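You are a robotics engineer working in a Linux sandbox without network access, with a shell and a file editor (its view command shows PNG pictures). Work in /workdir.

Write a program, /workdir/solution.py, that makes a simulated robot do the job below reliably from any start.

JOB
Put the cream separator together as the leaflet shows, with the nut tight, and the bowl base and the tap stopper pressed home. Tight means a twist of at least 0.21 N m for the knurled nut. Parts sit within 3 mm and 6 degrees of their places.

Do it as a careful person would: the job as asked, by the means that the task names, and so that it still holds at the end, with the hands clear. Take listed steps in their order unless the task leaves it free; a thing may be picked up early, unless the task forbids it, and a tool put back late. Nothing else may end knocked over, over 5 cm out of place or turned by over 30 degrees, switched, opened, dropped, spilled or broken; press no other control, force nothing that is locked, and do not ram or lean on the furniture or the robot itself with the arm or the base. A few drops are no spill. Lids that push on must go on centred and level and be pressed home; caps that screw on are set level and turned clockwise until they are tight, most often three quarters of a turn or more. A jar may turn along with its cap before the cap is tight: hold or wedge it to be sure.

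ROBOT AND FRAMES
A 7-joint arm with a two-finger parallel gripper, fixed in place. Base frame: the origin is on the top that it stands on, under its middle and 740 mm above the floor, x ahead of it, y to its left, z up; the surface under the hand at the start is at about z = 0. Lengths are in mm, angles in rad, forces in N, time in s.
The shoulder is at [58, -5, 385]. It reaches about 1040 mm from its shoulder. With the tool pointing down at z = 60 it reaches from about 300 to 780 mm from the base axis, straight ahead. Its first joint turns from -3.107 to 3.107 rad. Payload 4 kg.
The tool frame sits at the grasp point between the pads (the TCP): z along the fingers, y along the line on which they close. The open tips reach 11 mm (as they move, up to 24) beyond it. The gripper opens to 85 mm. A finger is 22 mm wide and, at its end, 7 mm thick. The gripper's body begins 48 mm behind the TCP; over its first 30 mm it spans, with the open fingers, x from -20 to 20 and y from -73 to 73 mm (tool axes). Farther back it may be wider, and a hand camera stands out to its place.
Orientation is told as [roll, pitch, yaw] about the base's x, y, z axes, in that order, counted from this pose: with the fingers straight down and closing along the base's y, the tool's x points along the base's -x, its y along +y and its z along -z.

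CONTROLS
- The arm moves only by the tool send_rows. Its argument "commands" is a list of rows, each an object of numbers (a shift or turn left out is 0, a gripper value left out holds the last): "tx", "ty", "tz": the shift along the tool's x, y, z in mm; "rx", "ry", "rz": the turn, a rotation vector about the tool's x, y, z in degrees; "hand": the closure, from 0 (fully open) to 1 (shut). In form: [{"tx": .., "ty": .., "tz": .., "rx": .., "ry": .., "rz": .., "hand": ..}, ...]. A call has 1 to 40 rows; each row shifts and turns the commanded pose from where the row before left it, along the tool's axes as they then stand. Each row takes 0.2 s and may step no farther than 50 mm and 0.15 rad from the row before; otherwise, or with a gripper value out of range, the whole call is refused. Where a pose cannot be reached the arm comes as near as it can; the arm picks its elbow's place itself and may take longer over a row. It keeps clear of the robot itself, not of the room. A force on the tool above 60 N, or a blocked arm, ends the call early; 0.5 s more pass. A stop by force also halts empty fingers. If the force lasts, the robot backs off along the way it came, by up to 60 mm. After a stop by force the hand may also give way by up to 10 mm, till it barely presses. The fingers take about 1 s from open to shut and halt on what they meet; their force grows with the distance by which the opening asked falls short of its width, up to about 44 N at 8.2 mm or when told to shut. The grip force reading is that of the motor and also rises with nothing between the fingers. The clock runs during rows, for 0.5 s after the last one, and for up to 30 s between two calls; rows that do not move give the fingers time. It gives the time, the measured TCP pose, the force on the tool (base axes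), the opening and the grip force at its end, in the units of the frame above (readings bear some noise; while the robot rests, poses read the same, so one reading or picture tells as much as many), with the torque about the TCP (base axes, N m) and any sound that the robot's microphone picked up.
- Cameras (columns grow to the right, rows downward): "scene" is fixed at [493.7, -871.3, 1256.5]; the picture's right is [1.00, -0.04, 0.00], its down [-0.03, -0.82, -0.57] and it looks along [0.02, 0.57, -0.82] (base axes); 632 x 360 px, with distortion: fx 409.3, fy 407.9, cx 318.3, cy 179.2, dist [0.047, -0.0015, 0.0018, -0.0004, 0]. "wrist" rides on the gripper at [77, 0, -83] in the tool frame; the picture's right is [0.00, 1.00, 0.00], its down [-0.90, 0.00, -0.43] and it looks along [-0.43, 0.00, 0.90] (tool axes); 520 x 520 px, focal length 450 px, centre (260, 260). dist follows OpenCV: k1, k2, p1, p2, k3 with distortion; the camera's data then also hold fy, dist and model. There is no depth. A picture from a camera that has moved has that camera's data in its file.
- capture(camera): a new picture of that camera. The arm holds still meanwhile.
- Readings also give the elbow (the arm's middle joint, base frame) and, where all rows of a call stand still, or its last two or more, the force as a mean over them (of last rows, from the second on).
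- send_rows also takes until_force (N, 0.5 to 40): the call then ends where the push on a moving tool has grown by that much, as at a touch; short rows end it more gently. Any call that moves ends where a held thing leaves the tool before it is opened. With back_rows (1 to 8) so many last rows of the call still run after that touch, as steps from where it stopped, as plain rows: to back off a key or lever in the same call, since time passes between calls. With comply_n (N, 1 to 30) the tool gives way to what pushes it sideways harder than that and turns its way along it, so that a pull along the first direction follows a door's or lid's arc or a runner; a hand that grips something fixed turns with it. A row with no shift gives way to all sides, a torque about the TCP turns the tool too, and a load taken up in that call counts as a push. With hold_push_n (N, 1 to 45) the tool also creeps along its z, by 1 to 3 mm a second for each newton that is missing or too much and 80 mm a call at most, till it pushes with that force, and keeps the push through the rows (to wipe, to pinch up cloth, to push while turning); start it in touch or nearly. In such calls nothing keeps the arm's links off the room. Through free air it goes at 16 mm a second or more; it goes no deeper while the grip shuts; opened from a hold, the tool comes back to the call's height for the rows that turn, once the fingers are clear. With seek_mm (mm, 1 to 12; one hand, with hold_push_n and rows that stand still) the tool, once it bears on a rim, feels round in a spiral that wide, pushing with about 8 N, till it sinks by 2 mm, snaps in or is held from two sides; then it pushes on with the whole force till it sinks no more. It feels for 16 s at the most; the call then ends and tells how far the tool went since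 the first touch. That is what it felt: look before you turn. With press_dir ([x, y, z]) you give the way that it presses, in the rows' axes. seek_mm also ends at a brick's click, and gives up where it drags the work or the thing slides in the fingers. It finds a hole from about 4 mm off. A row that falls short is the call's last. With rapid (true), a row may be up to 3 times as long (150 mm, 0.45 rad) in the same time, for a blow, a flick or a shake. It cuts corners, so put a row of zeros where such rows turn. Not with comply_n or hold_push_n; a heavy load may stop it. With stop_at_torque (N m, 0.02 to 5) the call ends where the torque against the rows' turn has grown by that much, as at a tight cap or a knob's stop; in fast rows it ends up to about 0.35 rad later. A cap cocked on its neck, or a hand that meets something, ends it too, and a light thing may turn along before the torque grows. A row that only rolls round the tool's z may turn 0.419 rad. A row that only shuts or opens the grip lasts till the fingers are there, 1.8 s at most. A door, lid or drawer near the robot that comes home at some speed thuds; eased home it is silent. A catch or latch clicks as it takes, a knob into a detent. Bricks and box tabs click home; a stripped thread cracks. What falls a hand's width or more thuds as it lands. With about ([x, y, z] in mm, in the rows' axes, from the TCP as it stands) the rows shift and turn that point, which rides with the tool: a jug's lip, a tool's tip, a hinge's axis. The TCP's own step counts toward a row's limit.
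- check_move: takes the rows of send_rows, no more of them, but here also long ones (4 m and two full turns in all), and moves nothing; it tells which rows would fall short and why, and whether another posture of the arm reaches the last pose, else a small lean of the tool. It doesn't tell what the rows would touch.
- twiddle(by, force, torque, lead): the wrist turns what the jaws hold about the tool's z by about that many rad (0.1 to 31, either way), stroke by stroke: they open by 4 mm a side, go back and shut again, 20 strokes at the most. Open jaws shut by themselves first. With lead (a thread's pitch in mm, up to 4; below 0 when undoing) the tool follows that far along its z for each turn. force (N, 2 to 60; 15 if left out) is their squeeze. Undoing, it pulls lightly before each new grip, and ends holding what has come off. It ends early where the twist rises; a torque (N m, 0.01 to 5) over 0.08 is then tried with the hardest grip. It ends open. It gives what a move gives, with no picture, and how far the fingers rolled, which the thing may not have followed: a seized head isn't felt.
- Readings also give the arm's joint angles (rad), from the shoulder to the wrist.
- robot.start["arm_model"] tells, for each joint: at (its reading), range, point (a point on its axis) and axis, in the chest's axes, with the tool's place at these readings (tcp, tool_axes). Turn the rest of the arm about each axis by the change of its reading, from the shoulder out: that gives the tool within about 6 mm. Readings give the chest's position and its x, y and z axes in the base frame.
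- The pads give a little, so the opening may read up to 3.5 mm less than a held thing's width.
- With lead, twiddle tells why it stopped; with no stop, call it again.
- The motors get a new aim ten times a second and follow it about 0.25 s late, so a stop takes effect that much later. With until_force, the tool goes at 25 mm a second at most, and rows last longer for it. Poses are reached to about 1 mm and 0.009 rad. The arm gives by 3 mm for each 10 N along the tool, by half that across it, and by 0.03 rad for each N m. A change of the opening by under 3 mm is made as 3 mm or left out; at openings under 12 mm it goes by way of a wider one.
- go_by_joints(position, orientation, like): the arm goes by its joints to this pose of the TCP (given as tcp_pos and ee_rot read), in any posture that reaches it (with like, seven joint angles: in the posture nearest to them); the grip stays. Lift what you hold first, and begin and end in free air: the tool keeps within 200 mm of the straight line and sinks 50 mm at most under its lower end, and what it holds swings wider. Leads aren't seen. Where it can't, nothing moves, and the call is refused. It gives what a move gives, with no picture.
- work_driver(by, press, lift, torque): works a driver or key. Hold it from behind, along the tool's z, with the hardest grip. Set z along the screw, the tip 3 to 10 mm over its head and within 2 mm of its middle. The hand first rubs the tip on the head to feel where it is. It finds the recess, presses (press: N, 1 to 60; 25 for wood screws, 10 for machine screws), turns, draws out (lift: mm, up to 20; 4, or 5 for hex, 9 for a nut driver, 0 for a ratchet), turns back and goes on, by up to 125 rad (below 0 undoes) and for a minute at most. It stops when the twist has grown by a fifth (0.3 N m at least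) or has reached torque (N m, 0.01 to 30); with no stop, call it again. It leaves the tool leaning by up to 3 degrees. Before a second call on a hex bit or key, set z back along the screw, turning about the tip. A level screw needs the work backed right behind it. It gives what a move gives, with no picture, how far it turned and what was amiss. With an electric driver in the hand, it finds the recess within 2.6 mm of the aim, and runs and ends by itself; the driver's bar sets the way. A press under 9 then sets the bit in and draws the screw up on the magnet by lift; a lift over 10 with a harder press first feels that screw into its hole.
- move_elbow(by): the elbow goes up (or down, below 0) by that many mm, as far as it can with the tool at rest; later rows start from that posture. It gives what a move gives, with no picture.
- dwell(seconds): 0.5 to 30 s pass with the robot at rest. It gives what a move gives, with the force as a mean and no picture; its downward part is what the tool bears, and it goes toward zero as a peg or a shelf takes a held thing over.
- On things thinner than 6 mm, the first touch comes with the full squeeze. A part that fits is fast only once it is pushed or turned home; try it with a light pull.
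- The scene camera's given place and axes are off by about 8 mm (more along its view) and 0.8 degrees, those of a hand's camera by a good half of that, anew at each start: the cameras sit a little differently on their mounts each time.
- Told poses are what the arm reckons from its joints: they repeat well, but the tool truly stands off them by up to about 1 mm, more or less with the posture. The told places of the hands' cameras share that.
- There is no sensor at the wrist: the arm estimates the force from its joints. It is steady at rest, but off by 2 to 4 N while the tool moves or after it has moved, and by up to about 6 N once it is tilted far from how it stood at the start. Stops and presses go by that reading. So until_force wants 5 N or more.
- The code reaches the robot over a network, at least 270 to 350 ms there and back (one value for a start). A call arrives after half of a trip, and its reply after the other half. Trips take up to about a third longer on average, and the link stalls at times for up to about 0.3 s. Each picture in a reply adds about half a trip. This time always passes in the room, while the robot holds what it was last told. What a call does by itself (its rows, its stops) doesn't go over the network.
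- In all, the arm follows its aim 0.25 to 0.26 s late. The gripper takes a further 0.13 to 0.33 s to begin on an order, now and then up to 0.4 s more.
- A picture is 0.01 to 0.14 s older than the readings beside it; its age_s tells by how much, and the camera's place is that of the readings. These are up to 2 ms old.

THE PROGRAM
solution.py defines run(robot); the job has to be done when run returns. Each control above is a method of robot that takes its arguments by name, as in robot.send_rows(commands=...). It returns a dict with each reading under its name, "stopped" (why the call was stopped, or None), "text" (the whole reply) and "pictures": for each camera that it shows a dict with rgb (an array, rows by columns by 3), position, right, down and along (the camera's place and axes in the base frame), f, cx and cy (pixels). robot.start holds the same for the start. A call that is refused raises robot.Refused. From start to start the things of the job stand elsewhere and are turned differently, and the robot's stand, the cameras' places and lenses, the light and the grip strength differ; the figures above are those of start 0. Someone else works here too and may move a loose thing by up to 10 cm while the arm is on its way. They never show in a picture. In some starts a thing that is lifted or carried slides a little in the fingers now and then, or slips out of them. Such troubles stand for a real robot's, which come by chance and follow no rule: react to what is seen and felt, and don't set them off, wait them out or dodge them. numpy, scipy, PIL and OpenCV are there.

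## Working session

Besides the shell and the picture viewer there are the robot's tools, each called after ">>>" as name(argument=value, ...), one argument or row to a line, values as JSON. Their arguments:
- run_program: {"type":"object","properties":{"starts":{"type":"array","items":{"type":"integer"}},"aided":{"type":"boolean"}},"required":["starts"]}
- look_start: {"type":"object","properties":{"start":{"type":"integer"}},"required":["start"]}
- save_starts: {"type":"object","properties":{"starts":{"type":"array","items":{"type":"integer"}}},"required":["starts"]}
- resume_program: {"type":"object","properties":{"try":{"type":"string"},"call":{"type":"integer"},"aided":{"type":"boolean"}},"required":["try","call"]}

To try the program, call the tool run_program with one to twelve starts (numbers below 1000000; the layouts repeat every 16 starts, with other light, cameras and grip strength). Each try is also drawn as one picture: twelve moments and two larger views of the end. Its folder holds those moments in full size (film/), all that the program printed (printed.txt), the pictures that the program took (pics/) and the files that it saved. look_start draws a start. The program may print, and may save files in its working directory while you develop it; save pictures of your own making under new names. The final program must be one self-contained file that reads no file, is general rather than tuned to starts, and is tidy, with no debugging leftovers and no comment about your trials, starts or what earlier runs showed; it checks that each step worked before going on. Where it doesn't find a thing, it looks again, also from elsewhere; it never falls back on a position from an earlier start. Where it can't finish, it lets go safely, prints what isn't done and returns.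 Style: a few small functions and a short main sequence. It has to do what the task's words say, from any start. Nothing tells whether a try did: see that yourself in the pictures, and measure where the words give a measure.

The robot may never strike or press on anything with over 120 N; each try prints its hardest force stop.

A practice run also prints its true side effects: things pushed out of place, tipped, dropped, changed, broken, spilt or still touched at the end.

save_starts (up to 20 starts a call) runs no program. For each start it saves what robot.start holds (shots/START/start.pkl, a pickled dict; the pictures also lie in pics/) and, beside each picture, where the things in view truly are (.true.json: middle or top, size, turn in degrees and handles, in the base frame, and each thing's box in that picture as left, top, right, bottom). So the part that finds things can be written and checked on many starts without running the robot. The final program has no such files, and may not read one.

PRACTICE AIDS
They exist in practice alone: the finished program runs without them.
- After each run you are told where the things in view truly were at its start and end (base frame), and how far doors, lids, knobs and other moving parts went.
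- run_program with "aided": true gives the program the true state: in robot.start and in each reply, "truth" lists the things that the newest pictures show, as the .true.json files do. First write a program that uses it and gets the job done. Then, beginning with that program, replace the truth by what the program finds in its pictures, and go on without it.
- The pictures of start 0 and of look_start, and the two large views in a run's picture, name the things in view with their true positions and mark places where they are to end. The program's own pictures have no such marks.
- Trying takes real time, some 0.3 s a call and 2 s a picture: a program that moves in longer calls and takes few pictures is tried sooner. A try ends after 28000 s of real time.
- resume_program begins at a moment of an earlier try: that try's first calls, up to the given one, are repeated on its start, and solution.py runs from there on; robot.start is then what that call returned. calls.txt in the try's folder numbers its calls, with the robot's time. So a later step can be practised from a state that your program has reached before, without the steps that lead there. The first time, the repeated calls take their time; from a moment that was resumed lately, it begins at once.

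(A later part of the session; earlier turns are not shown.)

```bash
cd /workdir && ls -la . dev runs tmp | head -150 && cat dev/exp0.py
```

```text
.:
total 40
drwxr-xr-x  8 agent agent 4096 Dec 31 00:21 .
drwxr-xr-x 22 root  root  4096 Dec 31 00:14 ..
drwxr-xr-x  2 agent agent 4096 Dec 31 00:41 dev
drwxr-xr-x  2 agent agent 4096 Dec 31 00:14 pics
drwxr-xr-x  9 agent agent 4096 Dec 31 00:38 runs
drwxr-xr-x 18 agent agent 4096 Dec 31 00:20 shots
-rw-r--r--  1 agent agent 5782 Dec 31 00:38 solution.py
drwxr-xr-x  3 agent agent 4096 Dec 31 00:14 start0
drwxr-xr-x  2 agent agent 4096 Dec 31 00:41 tmp

dev:
total 40
drwxr-xr-x 2 agent agent 4096 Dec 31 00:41 .
drwxr-xr-x 8 agent agent 4096 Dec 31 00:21 ..
-rw-r--r-- 1 agent agent 2031 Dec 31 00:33 ba.py
-rw-r--r-- 1 agent agent 4845 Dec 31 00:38 exp0.py
-rw-r--r-- 1 agent agent 1536 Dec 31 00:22 kin.py
-rw-r--r-- 1 agent agent 1939 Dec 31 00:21 lib0.py
-rw-r--r-- 1 agent agent 1861 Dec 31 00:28 lib1.py
-rw-r--r-- 1 agent agent 3027 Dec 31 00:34 meas.py
-rw-r--r-- 1 agent agent  493 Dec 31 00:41 sheet.py

runs:
total 36
drwxr-xr-x 9 agent agent 4096 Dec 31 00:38 .
drwxr-xr-x 8 agent agent 4096 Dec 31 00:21 ..
drwxr-xr-x 3 agent agent 4096 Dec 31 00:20 002_start1
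drwxr-xr-x 4 agent agent 4096 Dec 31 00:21 003_start0
drwxr-xr-x 4 agent agent 4096 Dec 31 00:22 004_start0
drwxr-xr-x 4 agent agent 4096 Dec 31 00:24 005_start0
drwxr-xr-x 4 agent agent 4096 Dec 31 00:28 006_start0
drwxr-xr-x 4 agent agent 4096 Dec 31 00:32 007_start0
drwxr-xr-x 4 agent agent 4096 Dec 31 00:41 008_start0

tmp:
total 47940
drwxr-xr-x 2 agent agent    4096 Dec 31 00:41 .
drwxr-xr-x 8 agent agent    4096 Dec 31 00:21 ..
-rw-r--r-- 1 agent agent     953 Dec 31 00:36 P.pkl
-rw-r--r-- 1 agent agent 5677434 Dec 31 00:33 a.png
-rw-r--r-- 1 agent agent 5580192 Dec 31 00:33 b.png
-rw-r--r-- 1 agent agent 5605267 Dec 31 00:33 c.png
-rw-r--r-- 1 agent agent     184 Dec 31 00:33 cal0.npy
-rw-r--r-- 1 agent agent     184 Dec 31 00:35 cal0_cc.npy
-rw-r--r-- 1 agent agent     184 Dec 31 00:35 cal0_ct.npy
-rw-r--r-- 1 agent agent     184 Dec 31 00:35 cal0_tc.npy
-rw-r--r-- 1 agent agent     184 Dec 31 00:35 cal0_tt.npy
-rw-r--r-- 1 agent agent 2194896 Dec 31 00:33 d.png
-rw-r--r-- 1 agent agent    3882 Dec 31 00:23 l.py
-rw-r--r-- 1 agent agent 1758940 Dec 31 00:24 leaf0.png
-rw-r--r-- 1 agent agent 1681175 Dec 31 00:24 leaf1.png
-rw-r--r-- 1 agent agent 1808763 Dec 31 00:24 leaf2.png
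-rw-r--r-- 1 agent agent 1786002 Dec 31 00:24 leaf3.png
-rw-r--r-- 1 agent agent 1771799 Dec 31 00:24 leaf4.png
-rw-r--r-- 1 agent agent 1797215 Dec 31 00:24 leaf5.png
-rw-r--r-- 1 agent agent 1694834 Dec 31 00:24 leaf6.png
-rw-r--r-- 1 agent agent 5530202 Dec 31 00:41 s.png
-rw-r--r-- 1 agent agent 2840811 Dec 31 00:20 sc0.png
-rw-r--r-- 1 agent agent 3063390 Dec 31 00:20 sc1.png
-rw-r--r-- 1 agent agent     333 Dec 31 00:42 t.py
-rw-r--r-- 1 agent agent 6228893 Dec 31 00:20 wr.png
import numpy as np, cv2, pickle, time
from scipy.spatial.transform import Rotation
np.set_printoptions(precision=2,suppress=True,linewidth=200)
UP = np.array([0.0, 0.0, 1.0])
DOWN_POSE = np.diag([-1.0, 1.0, -1.0])
CAMERA_AT = np.array([76.9, 0.0, -83.3])
CAMERA_AXES = np.array([[0, 1, 0], [-0.9026, 0, -0.4305], [-0.4305, 0, 0.9026]]).T
def turn(vector): return Rotation.from_rotvec(vector).as_matrix()
def turn_of(matrix): return Rotation.from_matrix(matrix).as_rotvec()
def wrap(a): return (a + np.pi) % (2 * np.pi) - np.pi
def level(a): return np.array([np.cos(a), np.sin(a), 0.0])
def bearing(p): return np.arctan2(p[1], p[0] - 60)
def tool_axes(heading, lean=0.0):
    return turn(heading * UP) @ turn([0, -lean, np.pi*0]) @ np.diag([1.0, -1.0, -1.0])
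def tipping(a,b):
    c=np.cross(a,b); s=np.linalg.norm(c)
    return c*np.arctan2(s,a@b)/max(s,1e-12)
def split(R):
    lean=tipping(-UP,R[:,2]); x=turn(-lean)@R[:,0]
    return np.arctan2(x[1],x[0]),lean
def reach(w): return np.sqrt(57.5**2-(w/2-5.5)**2)-33
def closure(w): return float(np.clip(1-w/85,0,1))
LOG=[]
class Arm:
    def __init__(s,robot):
        s.robot=robot; s.shift=np.zeros(3); s.twist=np.eye(3); s.note(robot.start)
    def note(s,r):
        s.r=r; s.p=np.array(r['tcp_pos'])+s.shift; s.R=s.twist@Rotation.from_euler('xyz',r['ee_rot']).as_matrix()@DOWN_POSE
        return r
    def say(s,t):
        r=s.r; print(f"{t:14s} t={r['clock']} p={s.p} F={r['ft_force']} M={r['moment']} w={r['gripper_width']} g={r['grip_force']} stop={r['stopped']}", {k:v for k,v in r.items() if k not in ('stopped','text','clock','tcp_pos','ee_rot','ft_force','moment','gripper_width','grip_force','joint angles','elbow','chest position','chest axes','truth','pictures')} or '')
    def rows(s,p,R,step):
        h0,l0=split(s.R); h1,l1=split(R)
        b0=bearing(s.p); b1=bearing(p); j7=s.r['joint angles'][6]
        h0=b0+j7+wrap(h0-b0-j7); h1=b1+wrap(h1-b1)
        d=np.linalg.norm(p-s.p)
        n=int(max(1,np.ceil(d/step),np.ceil((abs(h1-h0)+np.linalg.norm(l1-l0))/0.14)))
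        poses=[(s.p+(p-s.p)*u, turn(l0+(l1-l0)*u)@tool_axes(h0+(h1-h0)*u)) for u in np.arange(n+1)/n]
        last=poses[-1][0]-poses[-2][0]; ln=np.linalg.norm(last)
        if ln>6: poses.insert(-1,(p-last/ln*3,R))
        elif ln<2.5: poses.insert(-1,(p+3*UP,R))
        out=[]
        for (pa,Ra),(pb,Rb) in zip(poses,poses[1:]):
            out.append(dict(zip(('tx','ty','tz','rx','ry','rz'),map(float,[*Ra.T@(pb-pa),*np.degrees(turn_of(Ra.T@Rb))]))))
        return out
    def move(s,p,R=None,step=35,tag='move',**kw):
        R=s.R if R is None else R; p=np.array(p,float)
        rows=s.rows(p,R,step)
        for i in range(0,len(rows),40):
            s.note(s.robot.send_rows(commands=rows[i:i+40],**kw))
            if s.r['stopped']: break
        s.say(tag); print('      err',s.p-p,turn_of(s.R@R.T)*1000,np.array(s.r['joint angles']))
    def grip(s,w):
        s.note(s.robot.send_rows(commands=[dict(hand=closure(w))])); s.say(f'grip {w}')
    def look(s,name):
        r=s.robot.capture(camera='wrist'); pic=r['pictures']['wrist']
        LOG.append(dict(name=name,pic=pic,r={k:v for k,v in s.r.items() if k!='pictures'},truth=r.get('truth')))
        pickle.dump(LOG,open('log.pkl','wb'))
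        C=Rotation.from_matrix(np.column_stack([pic['right'],pic['down'],pic['along']])).as_matrix()
        R=Rotation.from_matrix(C@CAMERA_AXES.T).as_matrix(); p=pic['position']-R@CAMERA_AT
        s.shift=s.shift+p-s.p; s.twist=R@s.R.T@s.twist; s.p,s.R=p,R
        print('   look',len(LOG)-1,name,s.shift,turn_of(s.twist)*1000)
        return r
    def truth(s,name):
        r=s.robot.capture(camera='scene')
        for t in r.get('truth') or []:
            if t['name']==name: print('   TRUTH',t)
def pick(A,name,xy,z,w,swing,lean=0,gap=14,squeeze=9,depth=0,safe=200):
    c=np.array([*xy,z]); R=tool_axes(bearing(c)+swing,lean)
    p=c-R[:,2]*(reach(w)-depth)
    A.move([*A.p[:2],max(safe,A.p[2])]); A.grip(min(85,w+gap)); A.move([*p[:2],safe],R); A.move(p+UP*60,R); A.look(name+' before')
    A.move(p+UP*20,R); A.move(p,R,until_force=8,tag='down'); A.grip(w-squeeze); A.look(name+' gripped')
    held=(A.R.T@(np.array([*xy,0])-A.p),A.R.copy())
    A.move(A.p+UP*30,step=10,tag='lift'); A.move([*A.p[:2],safe]); 
    return held
def place(A,name,held,z0,seat,clear,w,dh,gap=10,force=8,safe=200,H=(512.25,45.74),open_=True):
    off,R=held
    R=turn(UP*dh)@R
    p=np.array([*H,seat-z0])-R@off
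    A.move([*p[:2],max(A.p[2],p[2]+clear+5)],R); A.move(p+UP*clear,R); A.look(name+' held'); A.move(p+UP*clear,R)
    print('   expect z',p[2])
    A.move(p-UP*(6+force*0.3),R,step=10,until_force=force,tag='seat'); print(A.r['text'])
    A.note(A.robot.dwell(seconds=0.5)); A.say('dwell')
    if open_:
        A.grip(min(85,w+gap)); A.move(A.p+UP*clear,R,step=15); A.look(name+' placed')
```

```bash
cd /workdir && cat dev/meas.py && cat dev/kin.py && cat dev/sheet.py && cat dev/ba.py
```

```text
import pickle,cv2,numpy as np,sys
from scipy.spatial.transform import Rotation as Rot
from scipy.optimize import least_squares, minimize
np.set_printoptions(precision=2,suppress=True,linewidth=200)
R0=np.diag([-1.,1,-1]); a=np.radians(25.5)
CR=np.array([[0,1,0],[-np.cos(a),0,-np.sin(a)],[-np.sin(a),0,np.cos(a)]]).T; CP=np.array([76.9,0,-83.3])
class V:
    def __init__(s,l,mode='cc'):
        p=l['pic']; s.name=l['name']; s.rgb=p['rgb']
        c=np.array(p['position']);R=Rot.from_matrix(np.column_stack([p['right'],p['down'],p['along']])).as_matrix()
        T=Rot.from_euler('xyz',l['r']['ee_rot']).as_matrix()@R0
        s.c0=c if mode[0]=='c' else l['r']['tcp_pos']+T@CP
        s.R0=R if mode[1]=='c' else T@CR
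        s.T=T; s.tcp=np.array(l['r']['tcp_pos']); s.q=np.array(l['r']['joint angles'])
        s.img=cv2.GaussianBlur(p['rgb'].astype(np.float32),(0,0),0.7)
        s.gx=cv2.Sobel(s.img,-1,1,0)/8;s.gy=cv2.Sobel(s.img,-1,0,1)/8
        s.mask=np.ones((520,520),np.float32); s.mask[310:,:130]=0; s.mask[310:,385:]=0
        s.set(np.zeros(7))
    def set(s,x):
        s.c=s.c0+s.R0@x[:3]; s.R=s.R0@cv2.Rodrigues(np.array(x[3:6],float))[0]; s.f=449.7*(1+x[6])
    def proj(s,P):
        q=(P-s.c)@s.R; return q[...,:2]/np.maximum(q[...,2:],1)*s.f+259.5
def samp(im,uv):
    sh=uv.shape[:-1]; u=uv.reshape(-1,2).astype(np.float32); n=len(u); m=-n%1000
    u=np.r_[u,np.zeros((m,2),np.float32)].reshape(-1,1000,2)
    o=cv2.remap(im,u,None,cv2.INTER_LINEAR)
    return o.reshape((n+m,)+im.shape[2:])[:n].reshape(sh+im.shape[2:])
TH=np.linspace(0,2*np.pi,72,endpoint=False)
U=np.c_[np.cos(TH),np.sin(TH),0*TH]; Tn=np.c_[-np.sin(TH),np.cos(TH),0*TH]
def circ(v,c,r):
    P=np.array(c)[...,None,:]+np.array(r)[...,None,None]*U
    uv=v.proj(P); t=v.proj(P+0.1*Tn)-uv; t/=np.linalg.norm(t,axis=-1,keepdims=True)+1e-9
    return P,uv,np.stack([t[...,1],-t[...,0]],-1)
def score(v,c,r):
    P,uv,n=circ(v,c,r)
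    gx,gy=samp(v.gx,uv),samp(v.gy,uv)
    gn=np.linalg.norm(gx*n[...,:1]+gy*n[...,1:],axis=-1); gt=np.linalg.norm(gx*n[...,1:]-gy*n[...,:1],axis=-1)
    g=np.maximum(gn-2*gt,0)
    return (g/(g+15)*samp(v.mask,uv)).mean(-1)
def edges(v,c,r,k=2.0):
    P,uv,n=circ(v,c,r)
    o=np.arange(-k,k+.01,0.25)
    q=uv[:,None]+o[None,:,None]*n[:,None]
    g=np.linalg.norm(samp(v.gx,q)*n[:,None,:1]+samp(v.gy,q)*n[:,None,1:],axis=-1)
    i=g.argmax(1); ok=(i>1)&(i<len(o)-2)&(g.max(1)>8)&(samp(v.mask,uv)>0.99)
    w=np.maximum(g-0.6*g.max(1,keepdims=True),0); d=(w*o).sum(1)/(w.sum(1)+1e-9)
    return ok, uv+d[:,None]*n, n
def acc(vs,xy,rmax,zmin,zmax,st=0.5):
    r=np.arange(1,rmax,st);z=np.arange(zmin,zmax,st)
    out=np.zeros((len(z),len(r)))
    for v in vs:
        for i,zz in enumerate(z):
            out[i]+=score(v,np.array([*xy,zz])+0*r[:,None],r)
    return r,z,out/len(vs)
def peaks(r,z,A,n=14):
    from scipy.ndimage import maximum_filter
    m=(A==maximum_filter(A,5)); ij=np.argwhere(m); ij=ij[np.argsort(-A[m])][:n]
    return [(float(r[j]),float(z[i]),round(float(A[i,j]),2)) for i,j in ij]
class Kin:
    def __init__(s, start):
        m = start['arm_model']
        C = np.array(start['chest axes'], float).T; c = np.array(start['chest position'], float)
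        s.q0 = np.array(m['at']); s.lim = np.array(m['range'])
        s.pt = np.array(m['point']) @ C.T + c
        ax = np.array(m['axis']) @ C.T; s.ax = ax/np.linalg.norm(ax,axis=1)[:,None]
        s.tcp = C @ m['tcp'] + c; s.R = Rot.from_matrix(C @ np.array(m['tool_axes']).T).as_matrix()
    def fk(s, q):
        R = np.eye(3); t = np.zeros(3); P=[]; A=[]
        for i in range(7):
            P.append(R@s.pt[i]+t); A.append(R@s.ax[i])
            Ri = cv2.Rodrigues(s.ax[i]*(q[i]-s.q0[i]))[0]
            t = t + R@(s.pt[i]-Ri@s.pt[i]); R = R@Ri
        return R@s.tcp+t, R@s.R, np.array(P), np.array(A)
    def ik(s, p, R, q, iters=60, margin=0.03):
        q = np.array(q,float)
        for _ in range(iters):
            pp,RR,P,A = s.fk(q)
            e = np.r_[(p-pp)/300, cv2.Rodrigues(R@RR.T)[0].ravel()]
            if np.linalg.norm(e)<1e-3: return q
            J = np.vstack([np.cross(A, pp-P).T/300, A.T])
            free=np.ones(7,bool)
            for k in range(3):
                Jf=J*free
                dq = Jf.T@np.linalg.solve(Jf@Jf.T+1e-3*np.eye(6), e)
                dq *= min(1, 0.3/np.abs(dq).max())
                hit=((q+dq<s.lim[:,0]+margin)|(q+dq>s.lim[:,1]-margin))&free
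                if not hit.any(): break
                free&=~hit
            q = np.clip(q+dq, s.lim[:,0]+margin, s.lim[:,1]-margin)
        return None
import pickle,cv2,numpy as np,sys
L=pickle.load(open(sys.argv[1]+'/log.pkl','rb'))
ids=eval(sys.argv[2]) if len(sys.argv)>2 else range(len(L))
n=int(sys.argv[3]) if len(sys.argv)>3 else 4
ims=[]
for i in ids:
    if i>=len(L): break
    im=L[i]['pic']['rgb'][::-1,::-1,::-1].copy(); cv2.putText(im,f"{i} {L[i]['name']}",(10,510),0,.7,(0,255,255),2); ims.append(im)
while len(ims)%n: ims.append(ims[0]*0)
cv2.imwrite('tmp/s.png',np.vstack([np.hstack(ims[i:i+n]) for i in range(0,len(ims),n)]))
import pickle,cv2,numpy as np,sys
from scipy.spatial.transform import Rotation as Rot
from scipy.optimize import least_squares
np.set_printoptions(precision=4,suppress=True,linewidth=200)
L=pickle.load(open('runs/007_start0/log.pkl','rb'))
def cam(p): return np.array(p['position']),Rot.from_matrix(np.column_stack([p['right'],p['down'],p['along']])).as_matrix()
R0=np.diag([-1.,1,-1])
rel=[];relR=[]
for l in L:
    c,R=cam(l['pic']); T=Rot.from_euler('xyz',l['r']['ee_rot']).as_matrix()@R0
    rel.append(T.T@(c-l['r']['tcp_pos'])); relR.append(T.T@R)
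print(np.mean(rel,0),np.std(rel,0)); print(np.mean(relR,0),np.std(relR,0))
mask=np.full((520,520),255,np.uint8); mask[310:,:130]=0; mask[310:,385:]=0
sift=cv2.SIFT_create(contrastThreshold=0.02)
F=[sift.detectAndCompute(cv2.cvtColor(l['pic']['rgb'],cv2.COLOR_RGB2GRAY),mask) for l in L]
C=[cam(l['pic']) for l in L]
f=449.7
def rays(i,uv,x):
    c,R=C[i]; Rc=R@Rot.from_rotvec(x[3:6]).as_matrix()
    d=np.c_[(uv-259.5)/(f*(1+x[6])),np.ones(len(uv))]@Rc.T
    return c+R@x[:3], d/np.linalg.norm(d,axis=1)[:,None]
def res(i,j,a,b,x):
    c1,d1=rays(i,a,x);c2,d2=rays(j,b,x)
    n=np.cross(d1,d2); nn=np.linalg.norm(n,axis=1)
    t=np.einsum('ij,ij->i',np.cross(c2-c1,d2),n)/nn**2
    return (n@(c2-c1))/nn, t, nn
M=[]
bf=cv2.BFMatcher()
for i in range(52):
  for j in range(i+1,52):
    if F[i][1] is None or F[j][1] is None: continue
    m=[a for a,b in bf.knnMatch(F[i][1],F[j][1],k=2) if a.distance<0.65*b.distance]
    if len(m)<4: continue
    a=np.array([F[i][0][k.queryIdx].pt for k in m])-0.25;b=np.array([F[j][0][k.trainIdx].pt for k in m])-0.25
    r,t,nn=res(i,j,a,b,np.zeros(7))
    ok=(abs(r)<15)&(t>100)&(t<700)&(nn>0.1)
    if ok.sum()>=4: M.append((i,j,a[ok],b[ok]))
print(len(M),sum(len(m[2]) for m in M))
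def fun(x): return np.concatenate([res(*m,x)[0] for m in M]+[x[6:]*0])
x=np.zeros(7)
for sc in (3,1,0.5):
    x=least_squares(fun,x,loss='cauchy',f_scale=sc,x_scale=[1,1,1,.003,.003,.003,.003]).x; print(x,np.median(abs(fun(x))))
np.save('tmp/cal0.npy',x)
```

View /workdir/tmp/leaf0.png

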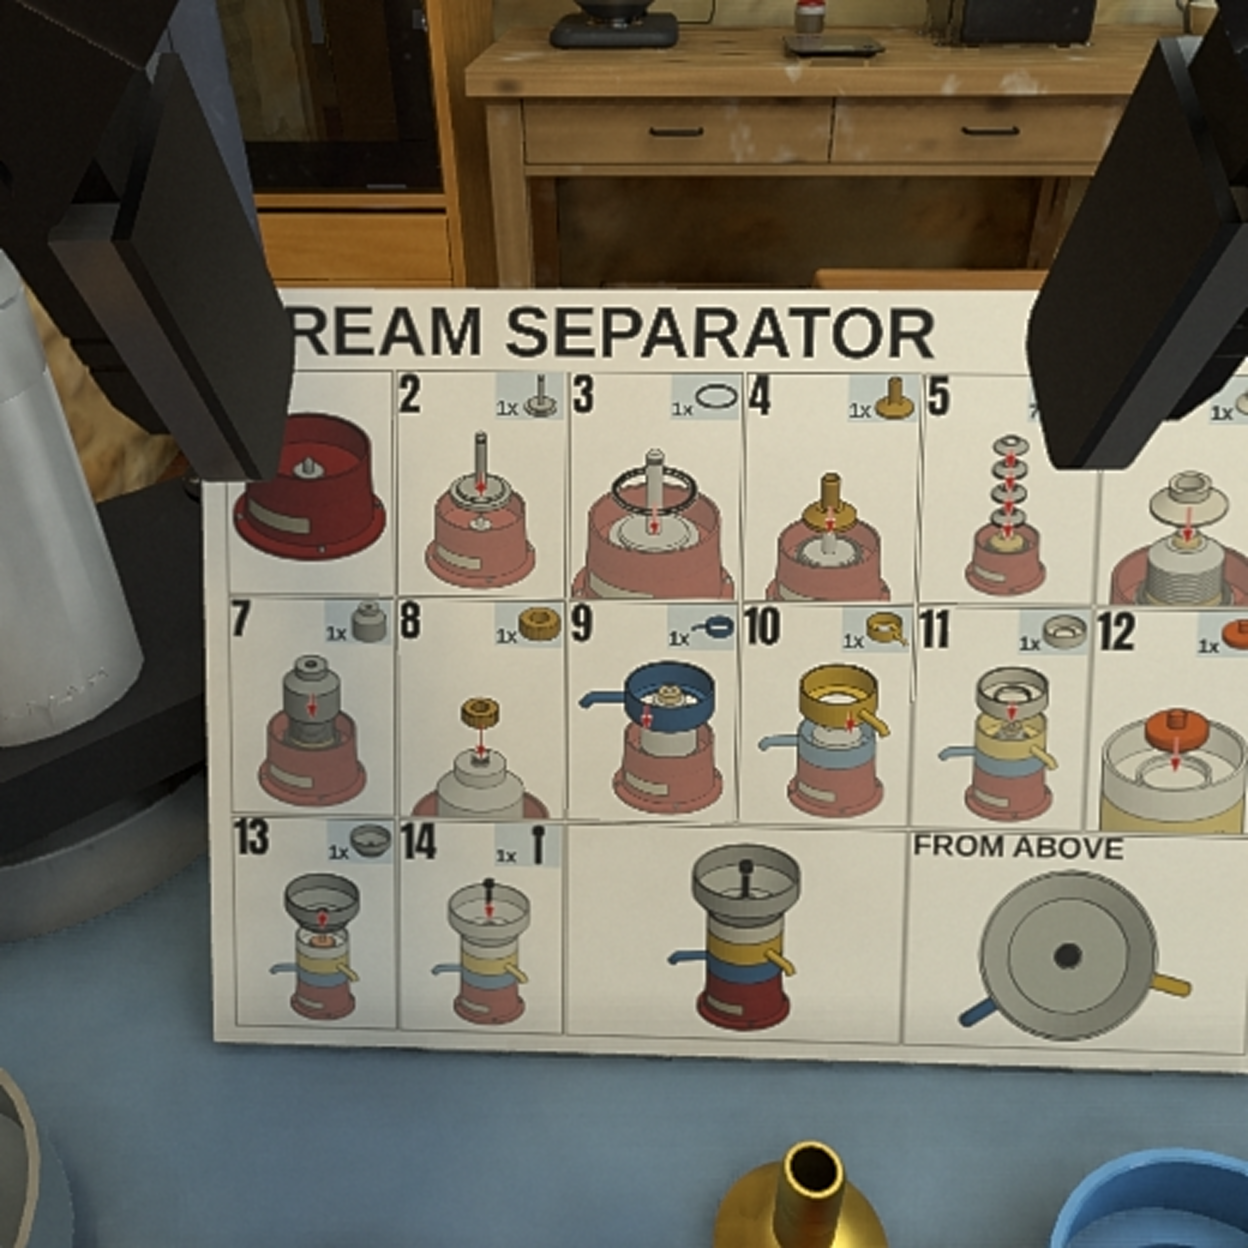

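View /workdir/start0/pics/000_scene.png

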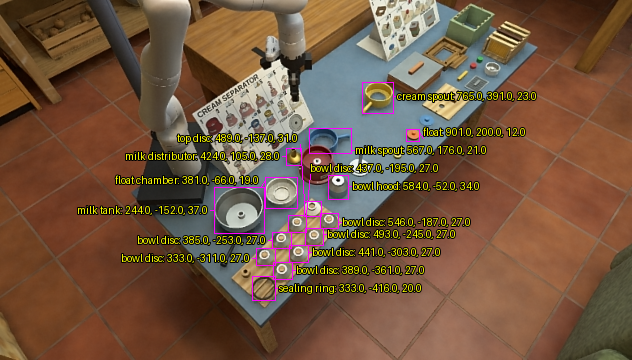

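```bash
cd /workdir && cat solution.py | tail -25; cat dev/lib1.py; cat shots/0/pics/*scene*.true.json | head -60; ls shots/0 shots/0/pics
```

```text
    print('   expect z',p[2])
    A.move(p-UP*(6+force*0.3),R,step=10,until_force=force,tag='seat'); print(A.r['text'])
    A.note(A.robot.dwell(seconds=0.5)); A.say('dwell')
    if open_:
        A.grip(min(85,w+gap)); A.move(A.p+UP*clear,R,step=15); A.look(name+' placed')
def run(robot):
    A=Arm(robot)
    A.move([520,0,330],tool_axes(0.0))
    h=pick(A,'base',(671.76,45.74),62,13,0,gap=25)
    place(A,'base',h,0,53,30,13,0,force=30)
    A.grip(0); R=tool_axes(0.1)
    A.move([512.25,45.74,145+24+8],R); A.move([512.25,45.74,145+24-25],R,step=10,until_force=40,tag='press'); print(A.r['text'])
    A.move([512.25,45.74,230],R); A.grip(85); A.look('base pressed')
    sw=np.radians(48)-bearing([332.8,-416.4])
    h=pick(A,'ring',(332.81,-416.37),17,74,sw,gap=11,squeeze=4)
    A.look('ring lifted')
    place(A,'ring',h,18,61,90,74,-0.8,gap=4)
    A.truth('sealing ring')
    h=pick(A,'distributor',(423.78,104.66),35,18,-1.0,gap=20)
    place(A,'distributor',h,0,65,85,18,0.8)
    A.truth('milk distributor')
    for xy in [(545.22,-187.63),(493.07,-245.61)]:
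        h=pick(A,'disc',xy,17,60,np.radians(3)-bearing(xy),gap=12)
        place(A,'disc',h,20,70,80,60,0,gap=8)
        A.truth('bowl disc')
def tool_R(p, swing, lean=0.0, lean_az=None):
    """swing 0: camera on the far side. lean: fingers lean outward."""
    az = np.arctan2(p[1], p[0]-60)
    R = rot_of([0,0,az+np.pi+swing])
    la = az if lean_az is None else lean_az
    return Rot.from_rotvec(lean*np.array([np.sin(la),-np.cos(la),0])).as_matrix() @ R
def swing_of(p,R):
    az = np.arctan2(p[1], p[0]-60)
    tilt = Rot.align_vectors([[0,0,-1]],[R[:,2]])[0].as_matrix()
    x = (tilt@R)[:,0]
    return (np.arctan2(x[1],x[0])-az+np.pi)%(2*np.pi)-np.pi
def glide(A, p, R, step=40, **kw):
    p=np.array(p,float)
    j7=A.r['joint angles'][6]
    s0=swing_of(A.p,A.R); s1=swing_of(p,R)
    if abs(s0)>2.0 and s0*j7<0: s0-=np.sign(s0)*2*np.pi
    def split(pp,RR,s):
        return Rot.from_matrix(RR@tool_R(pp,s).T).as_rotvec()
    t0=split(A.p,A.R,s0); t1=split(p,R,s1)
    n=int(max(1,np.ceil(np.linalg.norm(p-A.p)/step),np.ceil((abs(s1-s0)+np.linalg.norm(t1-t0)+np.linalg.norm(p-A.p)/400)/0.13)))
    rows=[];pp,RR=A.p,A.R
    for i in range(1,n+1):
        u=i/n; pn=A.p+(p-A.p)*u
        Rn=Rot.from_rotvec(t0+(t1-t0)*u).as_matrix()@tool_R(pn,s0+(s1-s0)*u)
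        rows+=A.rows(pp,RR,pn,Rn,49,0.148); pp,RR=pn,Rn
    for i in range(0,len(rows),40):
        r=A.take(A.robot.send_rows(commands=rows[i:i+40],**kw))
    print('glide', np.round(p,1), 'err', np.round(A.p-p,1), np.round(Rot.from_matrix(R.T@A.R).as_rotvec(),3), r['stopped'], r['joint angles'], r['ft_force'])
    return r
LOG=[]
def snap(A,name):
    r=A.robot.capture(camera='wrist')
    LOG.append(dict(name=name,pic=r['pictures']['wrist'],r={k:v for k,v in A.r.items() if k!='pictures'},truth=r.get('truth')))
    pickle.dump(LOG,open('log.pkl','wb'))
def view(A,c,dist,swing,lean=0.0,lean_az=None):
    c=np.array(c,float)
    R=tool_R(c,swing,lean,lean_az)
    a=R@CAM_R[:,2]
    p=c-a*dist-R@CAM_P
    return glide(A,p,R)
{"time_s": 0.0, "things": [{"name": "sealing ring", "centre": [333.0, -416.0, 20.0], "size": [74.0, 74.0, 4.0], "yaw": 48.0, "tilt": 0, "foot_top_z": [18.0, 22.0], "box": [252, 276, 275, 300]}, {"name": "milk distributor", "centre": [424.0, 105.0, 28.0], "size": [60.0, 60.0, 55.0], "yaw": 39.0, "tilt": 0, "foot_top_z": [0.0, 55.0], "box": [286, 148, 301, 165]}, {"name": "bowl disc", "centre": [389.0, -361.0, 27.0], "size": [60.0, 60.0, 14.0], "yaw": 48.0, "tilt": 0, "foot_top_z": [20.0, 34.0], "box": [273, 262, 292, 279]}, {"name": "bowl disc", "centre": [441.0, -303.0, 27.0], "size": [60.0, 60.0, 14.0], "yaw": 48.0, "tilt": 0, "foot_top_z": [20.0, 34.0], "box": [289, 245, 308, 262]}, {"name": "bowl disc", "centre": [493.0, -245.0, 27.0], "size": [60.0, 60.0, 14.0], "yaw": 48.0, "tilt": 0, "foot_top_z": [20.0, 34.0], "box": [305, 228, 323, 245]}, {"name": "bowl disc", "centre": [546.0, -187.0, 27.0], "size": [60.0, 60.0, 14.0], "yaw": 48.0, "tilt": 0, "foot_top_z": [20.0, 34.0], "box": [320, 213, 338, 228]}, {"name": "bowl disc", "centre": [333.0, -311.0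, 27.0], "size": [60.0, 60.0, 14.0], "yaw": 48.0, "tilt": 0, "foot_top_z": [20.0, 34.0], "box": [256, 248, 275, 265]}, {"name": "bowl disc", "centre": [385.0, -253.0, 27.0], "size": [60.0, 60.0, 14.0], "yaw": 48.0, "tilt": 0, "foot_top_z": [20.0, 34.0], "box": [272, 232, 291, 248]}, {"name": "bowl disc", "centre": [437.0, -195.0, 27.0], "size": [60.0, 60.0, 14.0], "yaw": 48.0, "tilt": 0, "foot_top_z": [20.0, 34.0], "box": [288, 215, 306, 232]}, {"name": "top disc", "centre": [489.0, -137.0, 31.0], "size": [60.0, 60.0, 22.0], "yaw": 48.0, "tilt": 0, "foot_top_z": [20.0, 42.0], "box": [304, 201, 321, 216]}, {"name": "bowl hood", "centre": [584.0, -52.0, 34.0], "size": [72.0, 72.0, 68.0], "yaw": 51.0, "tilt": 0, "foot_top_z": [0.0, 68.0], "box": [328, 175, 348, 199]}, {"name": "milk spout", "centre": [567.0, 176.0, 21.0], "size": [114.0, 172.0, 41.0], "yaw": -72.0, "tilt": 0, "foot_top_z": [0.0, 42.0], "box": [309, 128, 351, 153]}, {"name": "cream spout", "centre": [765.0, 391.0, 23.0], "size": [114.0, 172.0, 45.0], "yaw": 140.0, "tilt": 0, "foot_top_z": [0.0, 45.0], "box": [362, 82, 393, 113]}, {"name": "float chamber", "centre": [381.0, -66.0, 19.0], "size": [114.0, 114.0, 37.0], "yaw": 47.0, "tilt": 0, "foot_top_z": [0.0, 37.0], "box": [265, 177, 297, 208]}, {"name": "float", "centre": [901.0, 200.0, 12.0], "size": [50.0, 50.0, 23.0], "yaw": 141.0, "tilt": 0, "foot_top_z": [0.0, 23.0], "box": [406, 129, 419, 141]}, {"name": "milk tank", "centre": [244.0, -152.0, 37.0], "size": [160.0, 160.0, 73.0], "yaw": 47.0, "tilt": 0, "foot_top_z": [0.0, 73.0], "box": [214, 187, 264, 233]}]}shots/0:
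pics
start.pkl

shots/0/pics:
000_scene.json
000_scene.png
000_scene.true.json
000_wrist.json
000_wrist.png
000_wrist.true.json
```

```bash
cd /workdir && cat > tmp/t.py <<'E'
import pickle,cv2,numpy as np
ims=[]
for i in range(7):
    p=pickle.load(open(f'runs/005_start0/leaf{i}.pkl','rb'))
    print(type(p), list(p.keys()) if isinstance(p,dict) else None)
    ims.append(p['rgb'][::-1,::-1,::-1])
ims.append(ims[0]*0)
cv2.imwrite('tmp/s.png',np.vstack([np.hstack(ims[:4]),np.hstack(ims[4:])]))
E
python3 tmp/t.py
```

```text
<class 'dict'> ['stopped', 'text', 'taken', 'pictures']Traceback (most recent call last):
  File "/workdir/tmp/t.py", line 6, in <module>
    ims.append(p['rgb'][::-1,::-1,::-1])
               ~^^^^^^^
KeyError: 'rgb'
```

View /workdir/tmp/s.png

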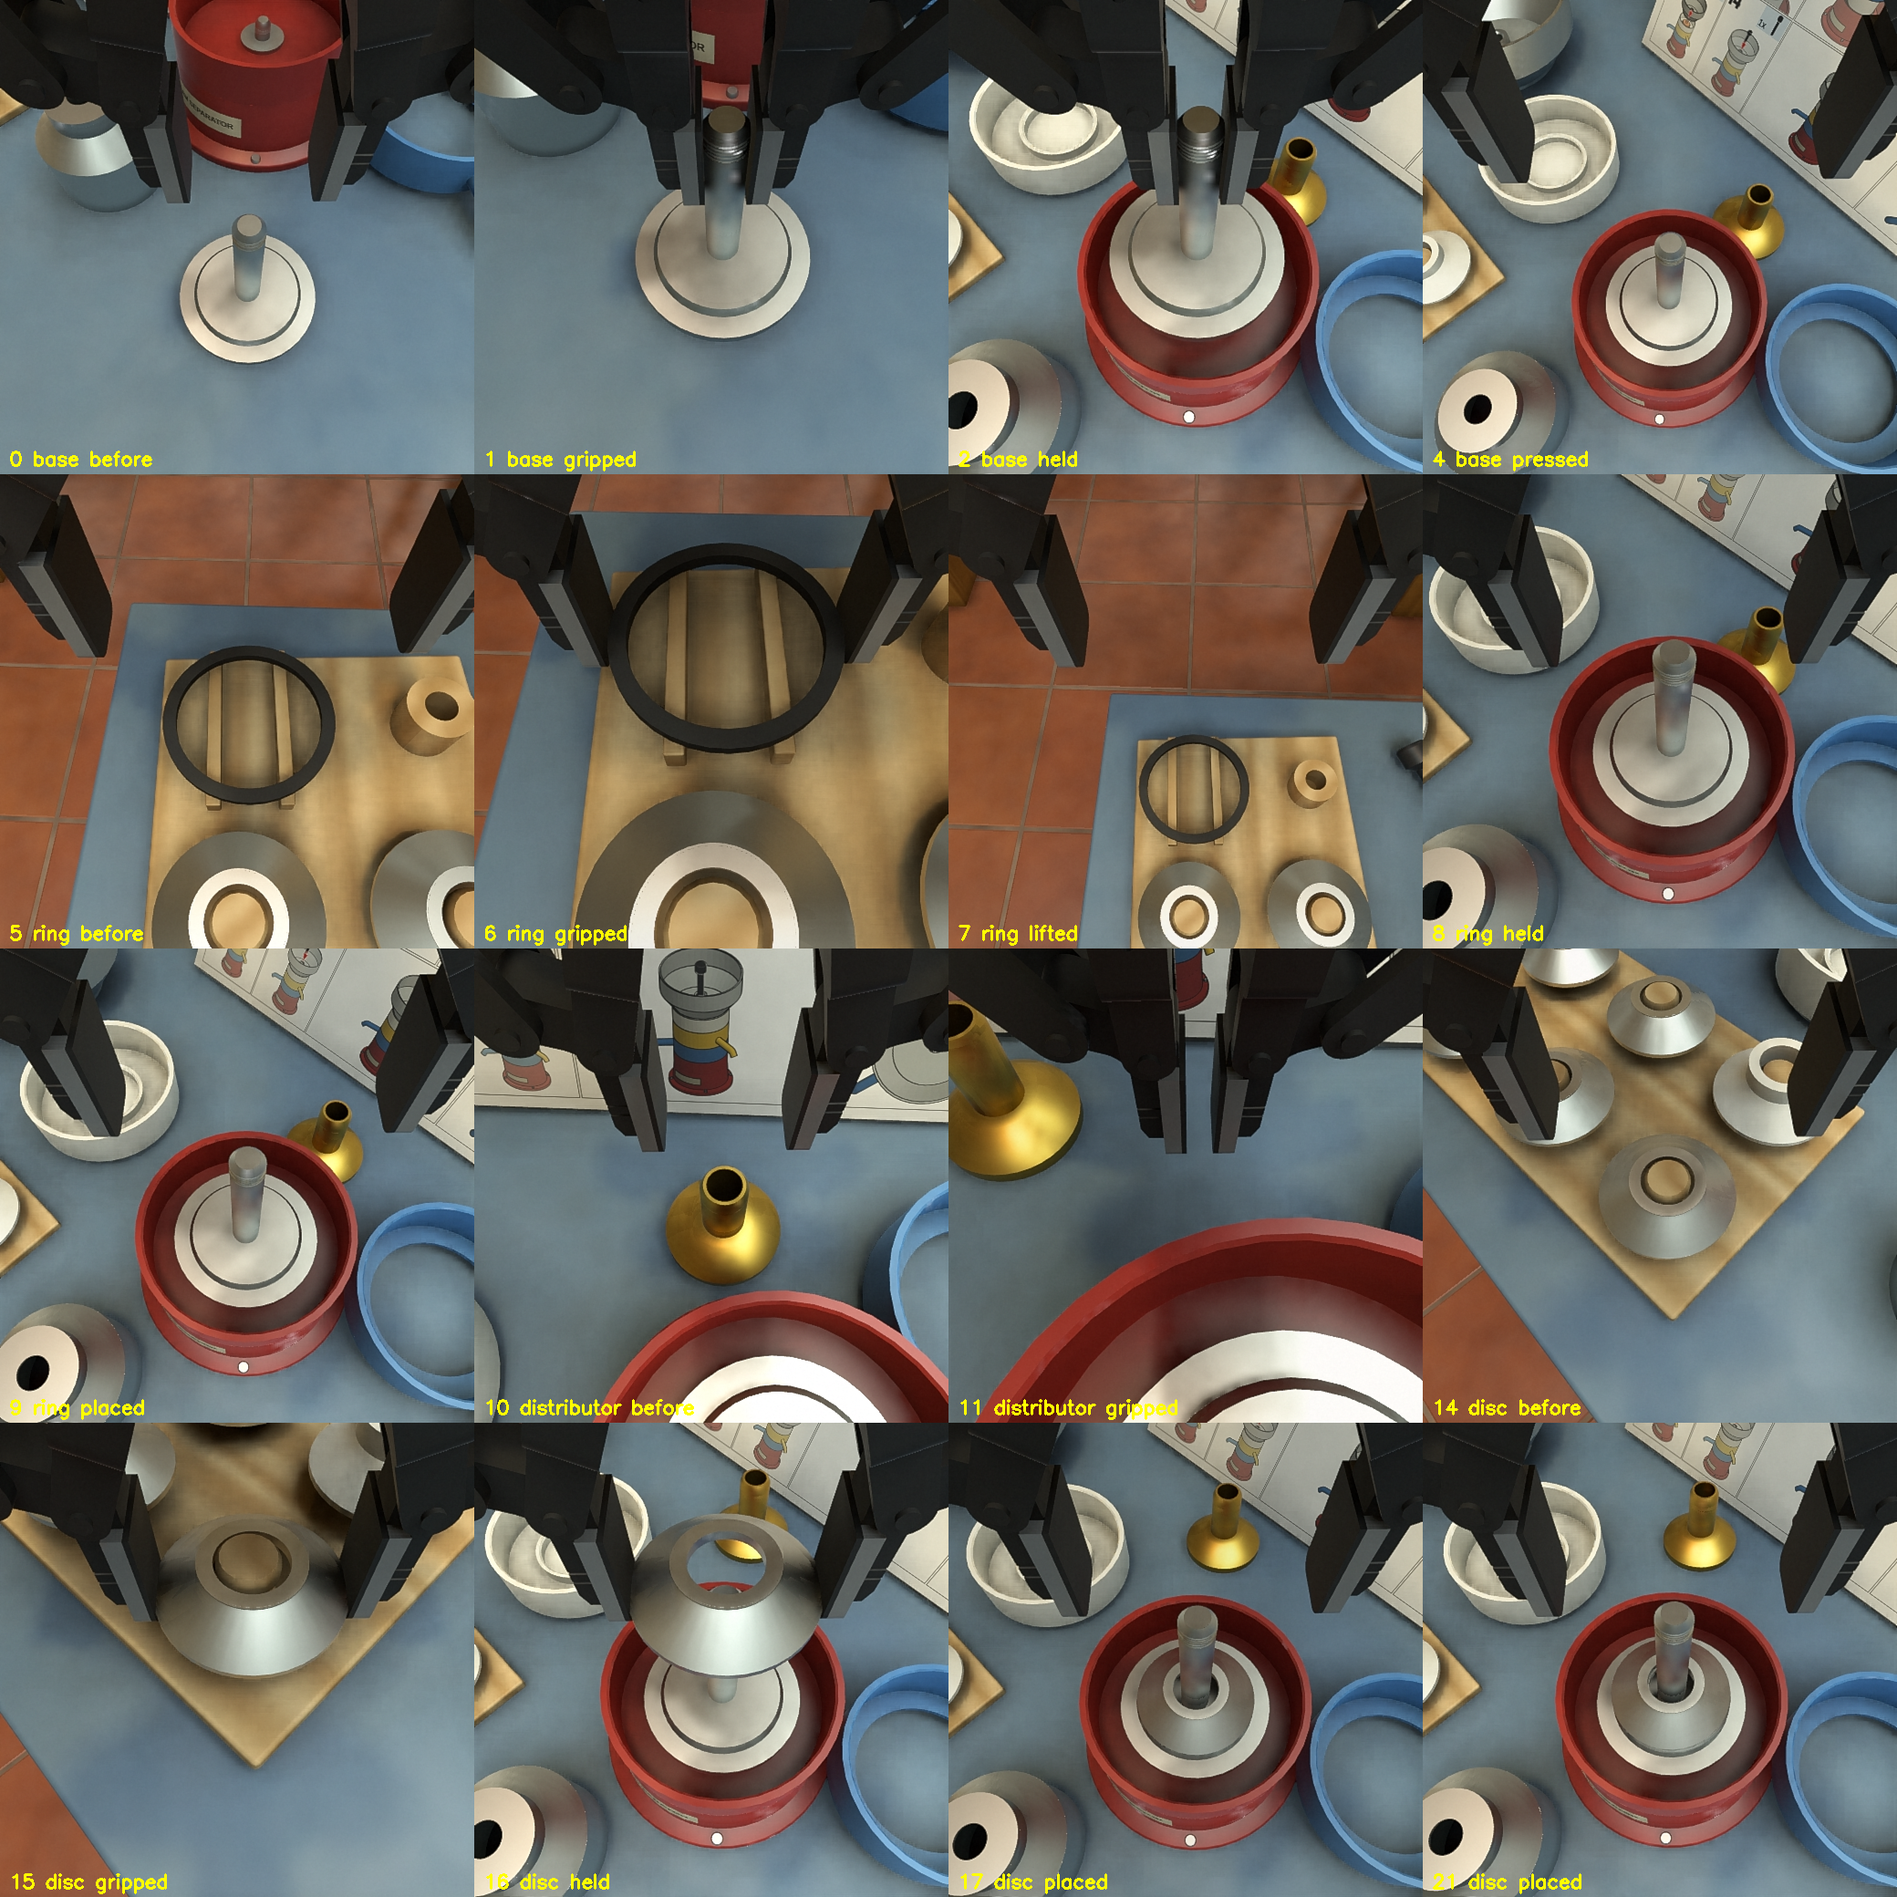

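```bash
cd /workdir && cat > tmp/t.py <<'E'
import pickle,cv2,numpy as np
ims=[]
for i in range(7):
    p=pickle.load(open(f'runs/005_start0/leaf{i}.pkl','rb'))['pictures']['wrist']
    ims.append(p['rgb'][::-1,::-1,::-1])
ims.append(ims[0]*0)
cv2.imwrite('tmp/s.png',np.vstack([np.hstack(ims[:4]),np.hstack(ims[4:])]))
E
python3 tmp/t.py
```

```text
(no output)
```

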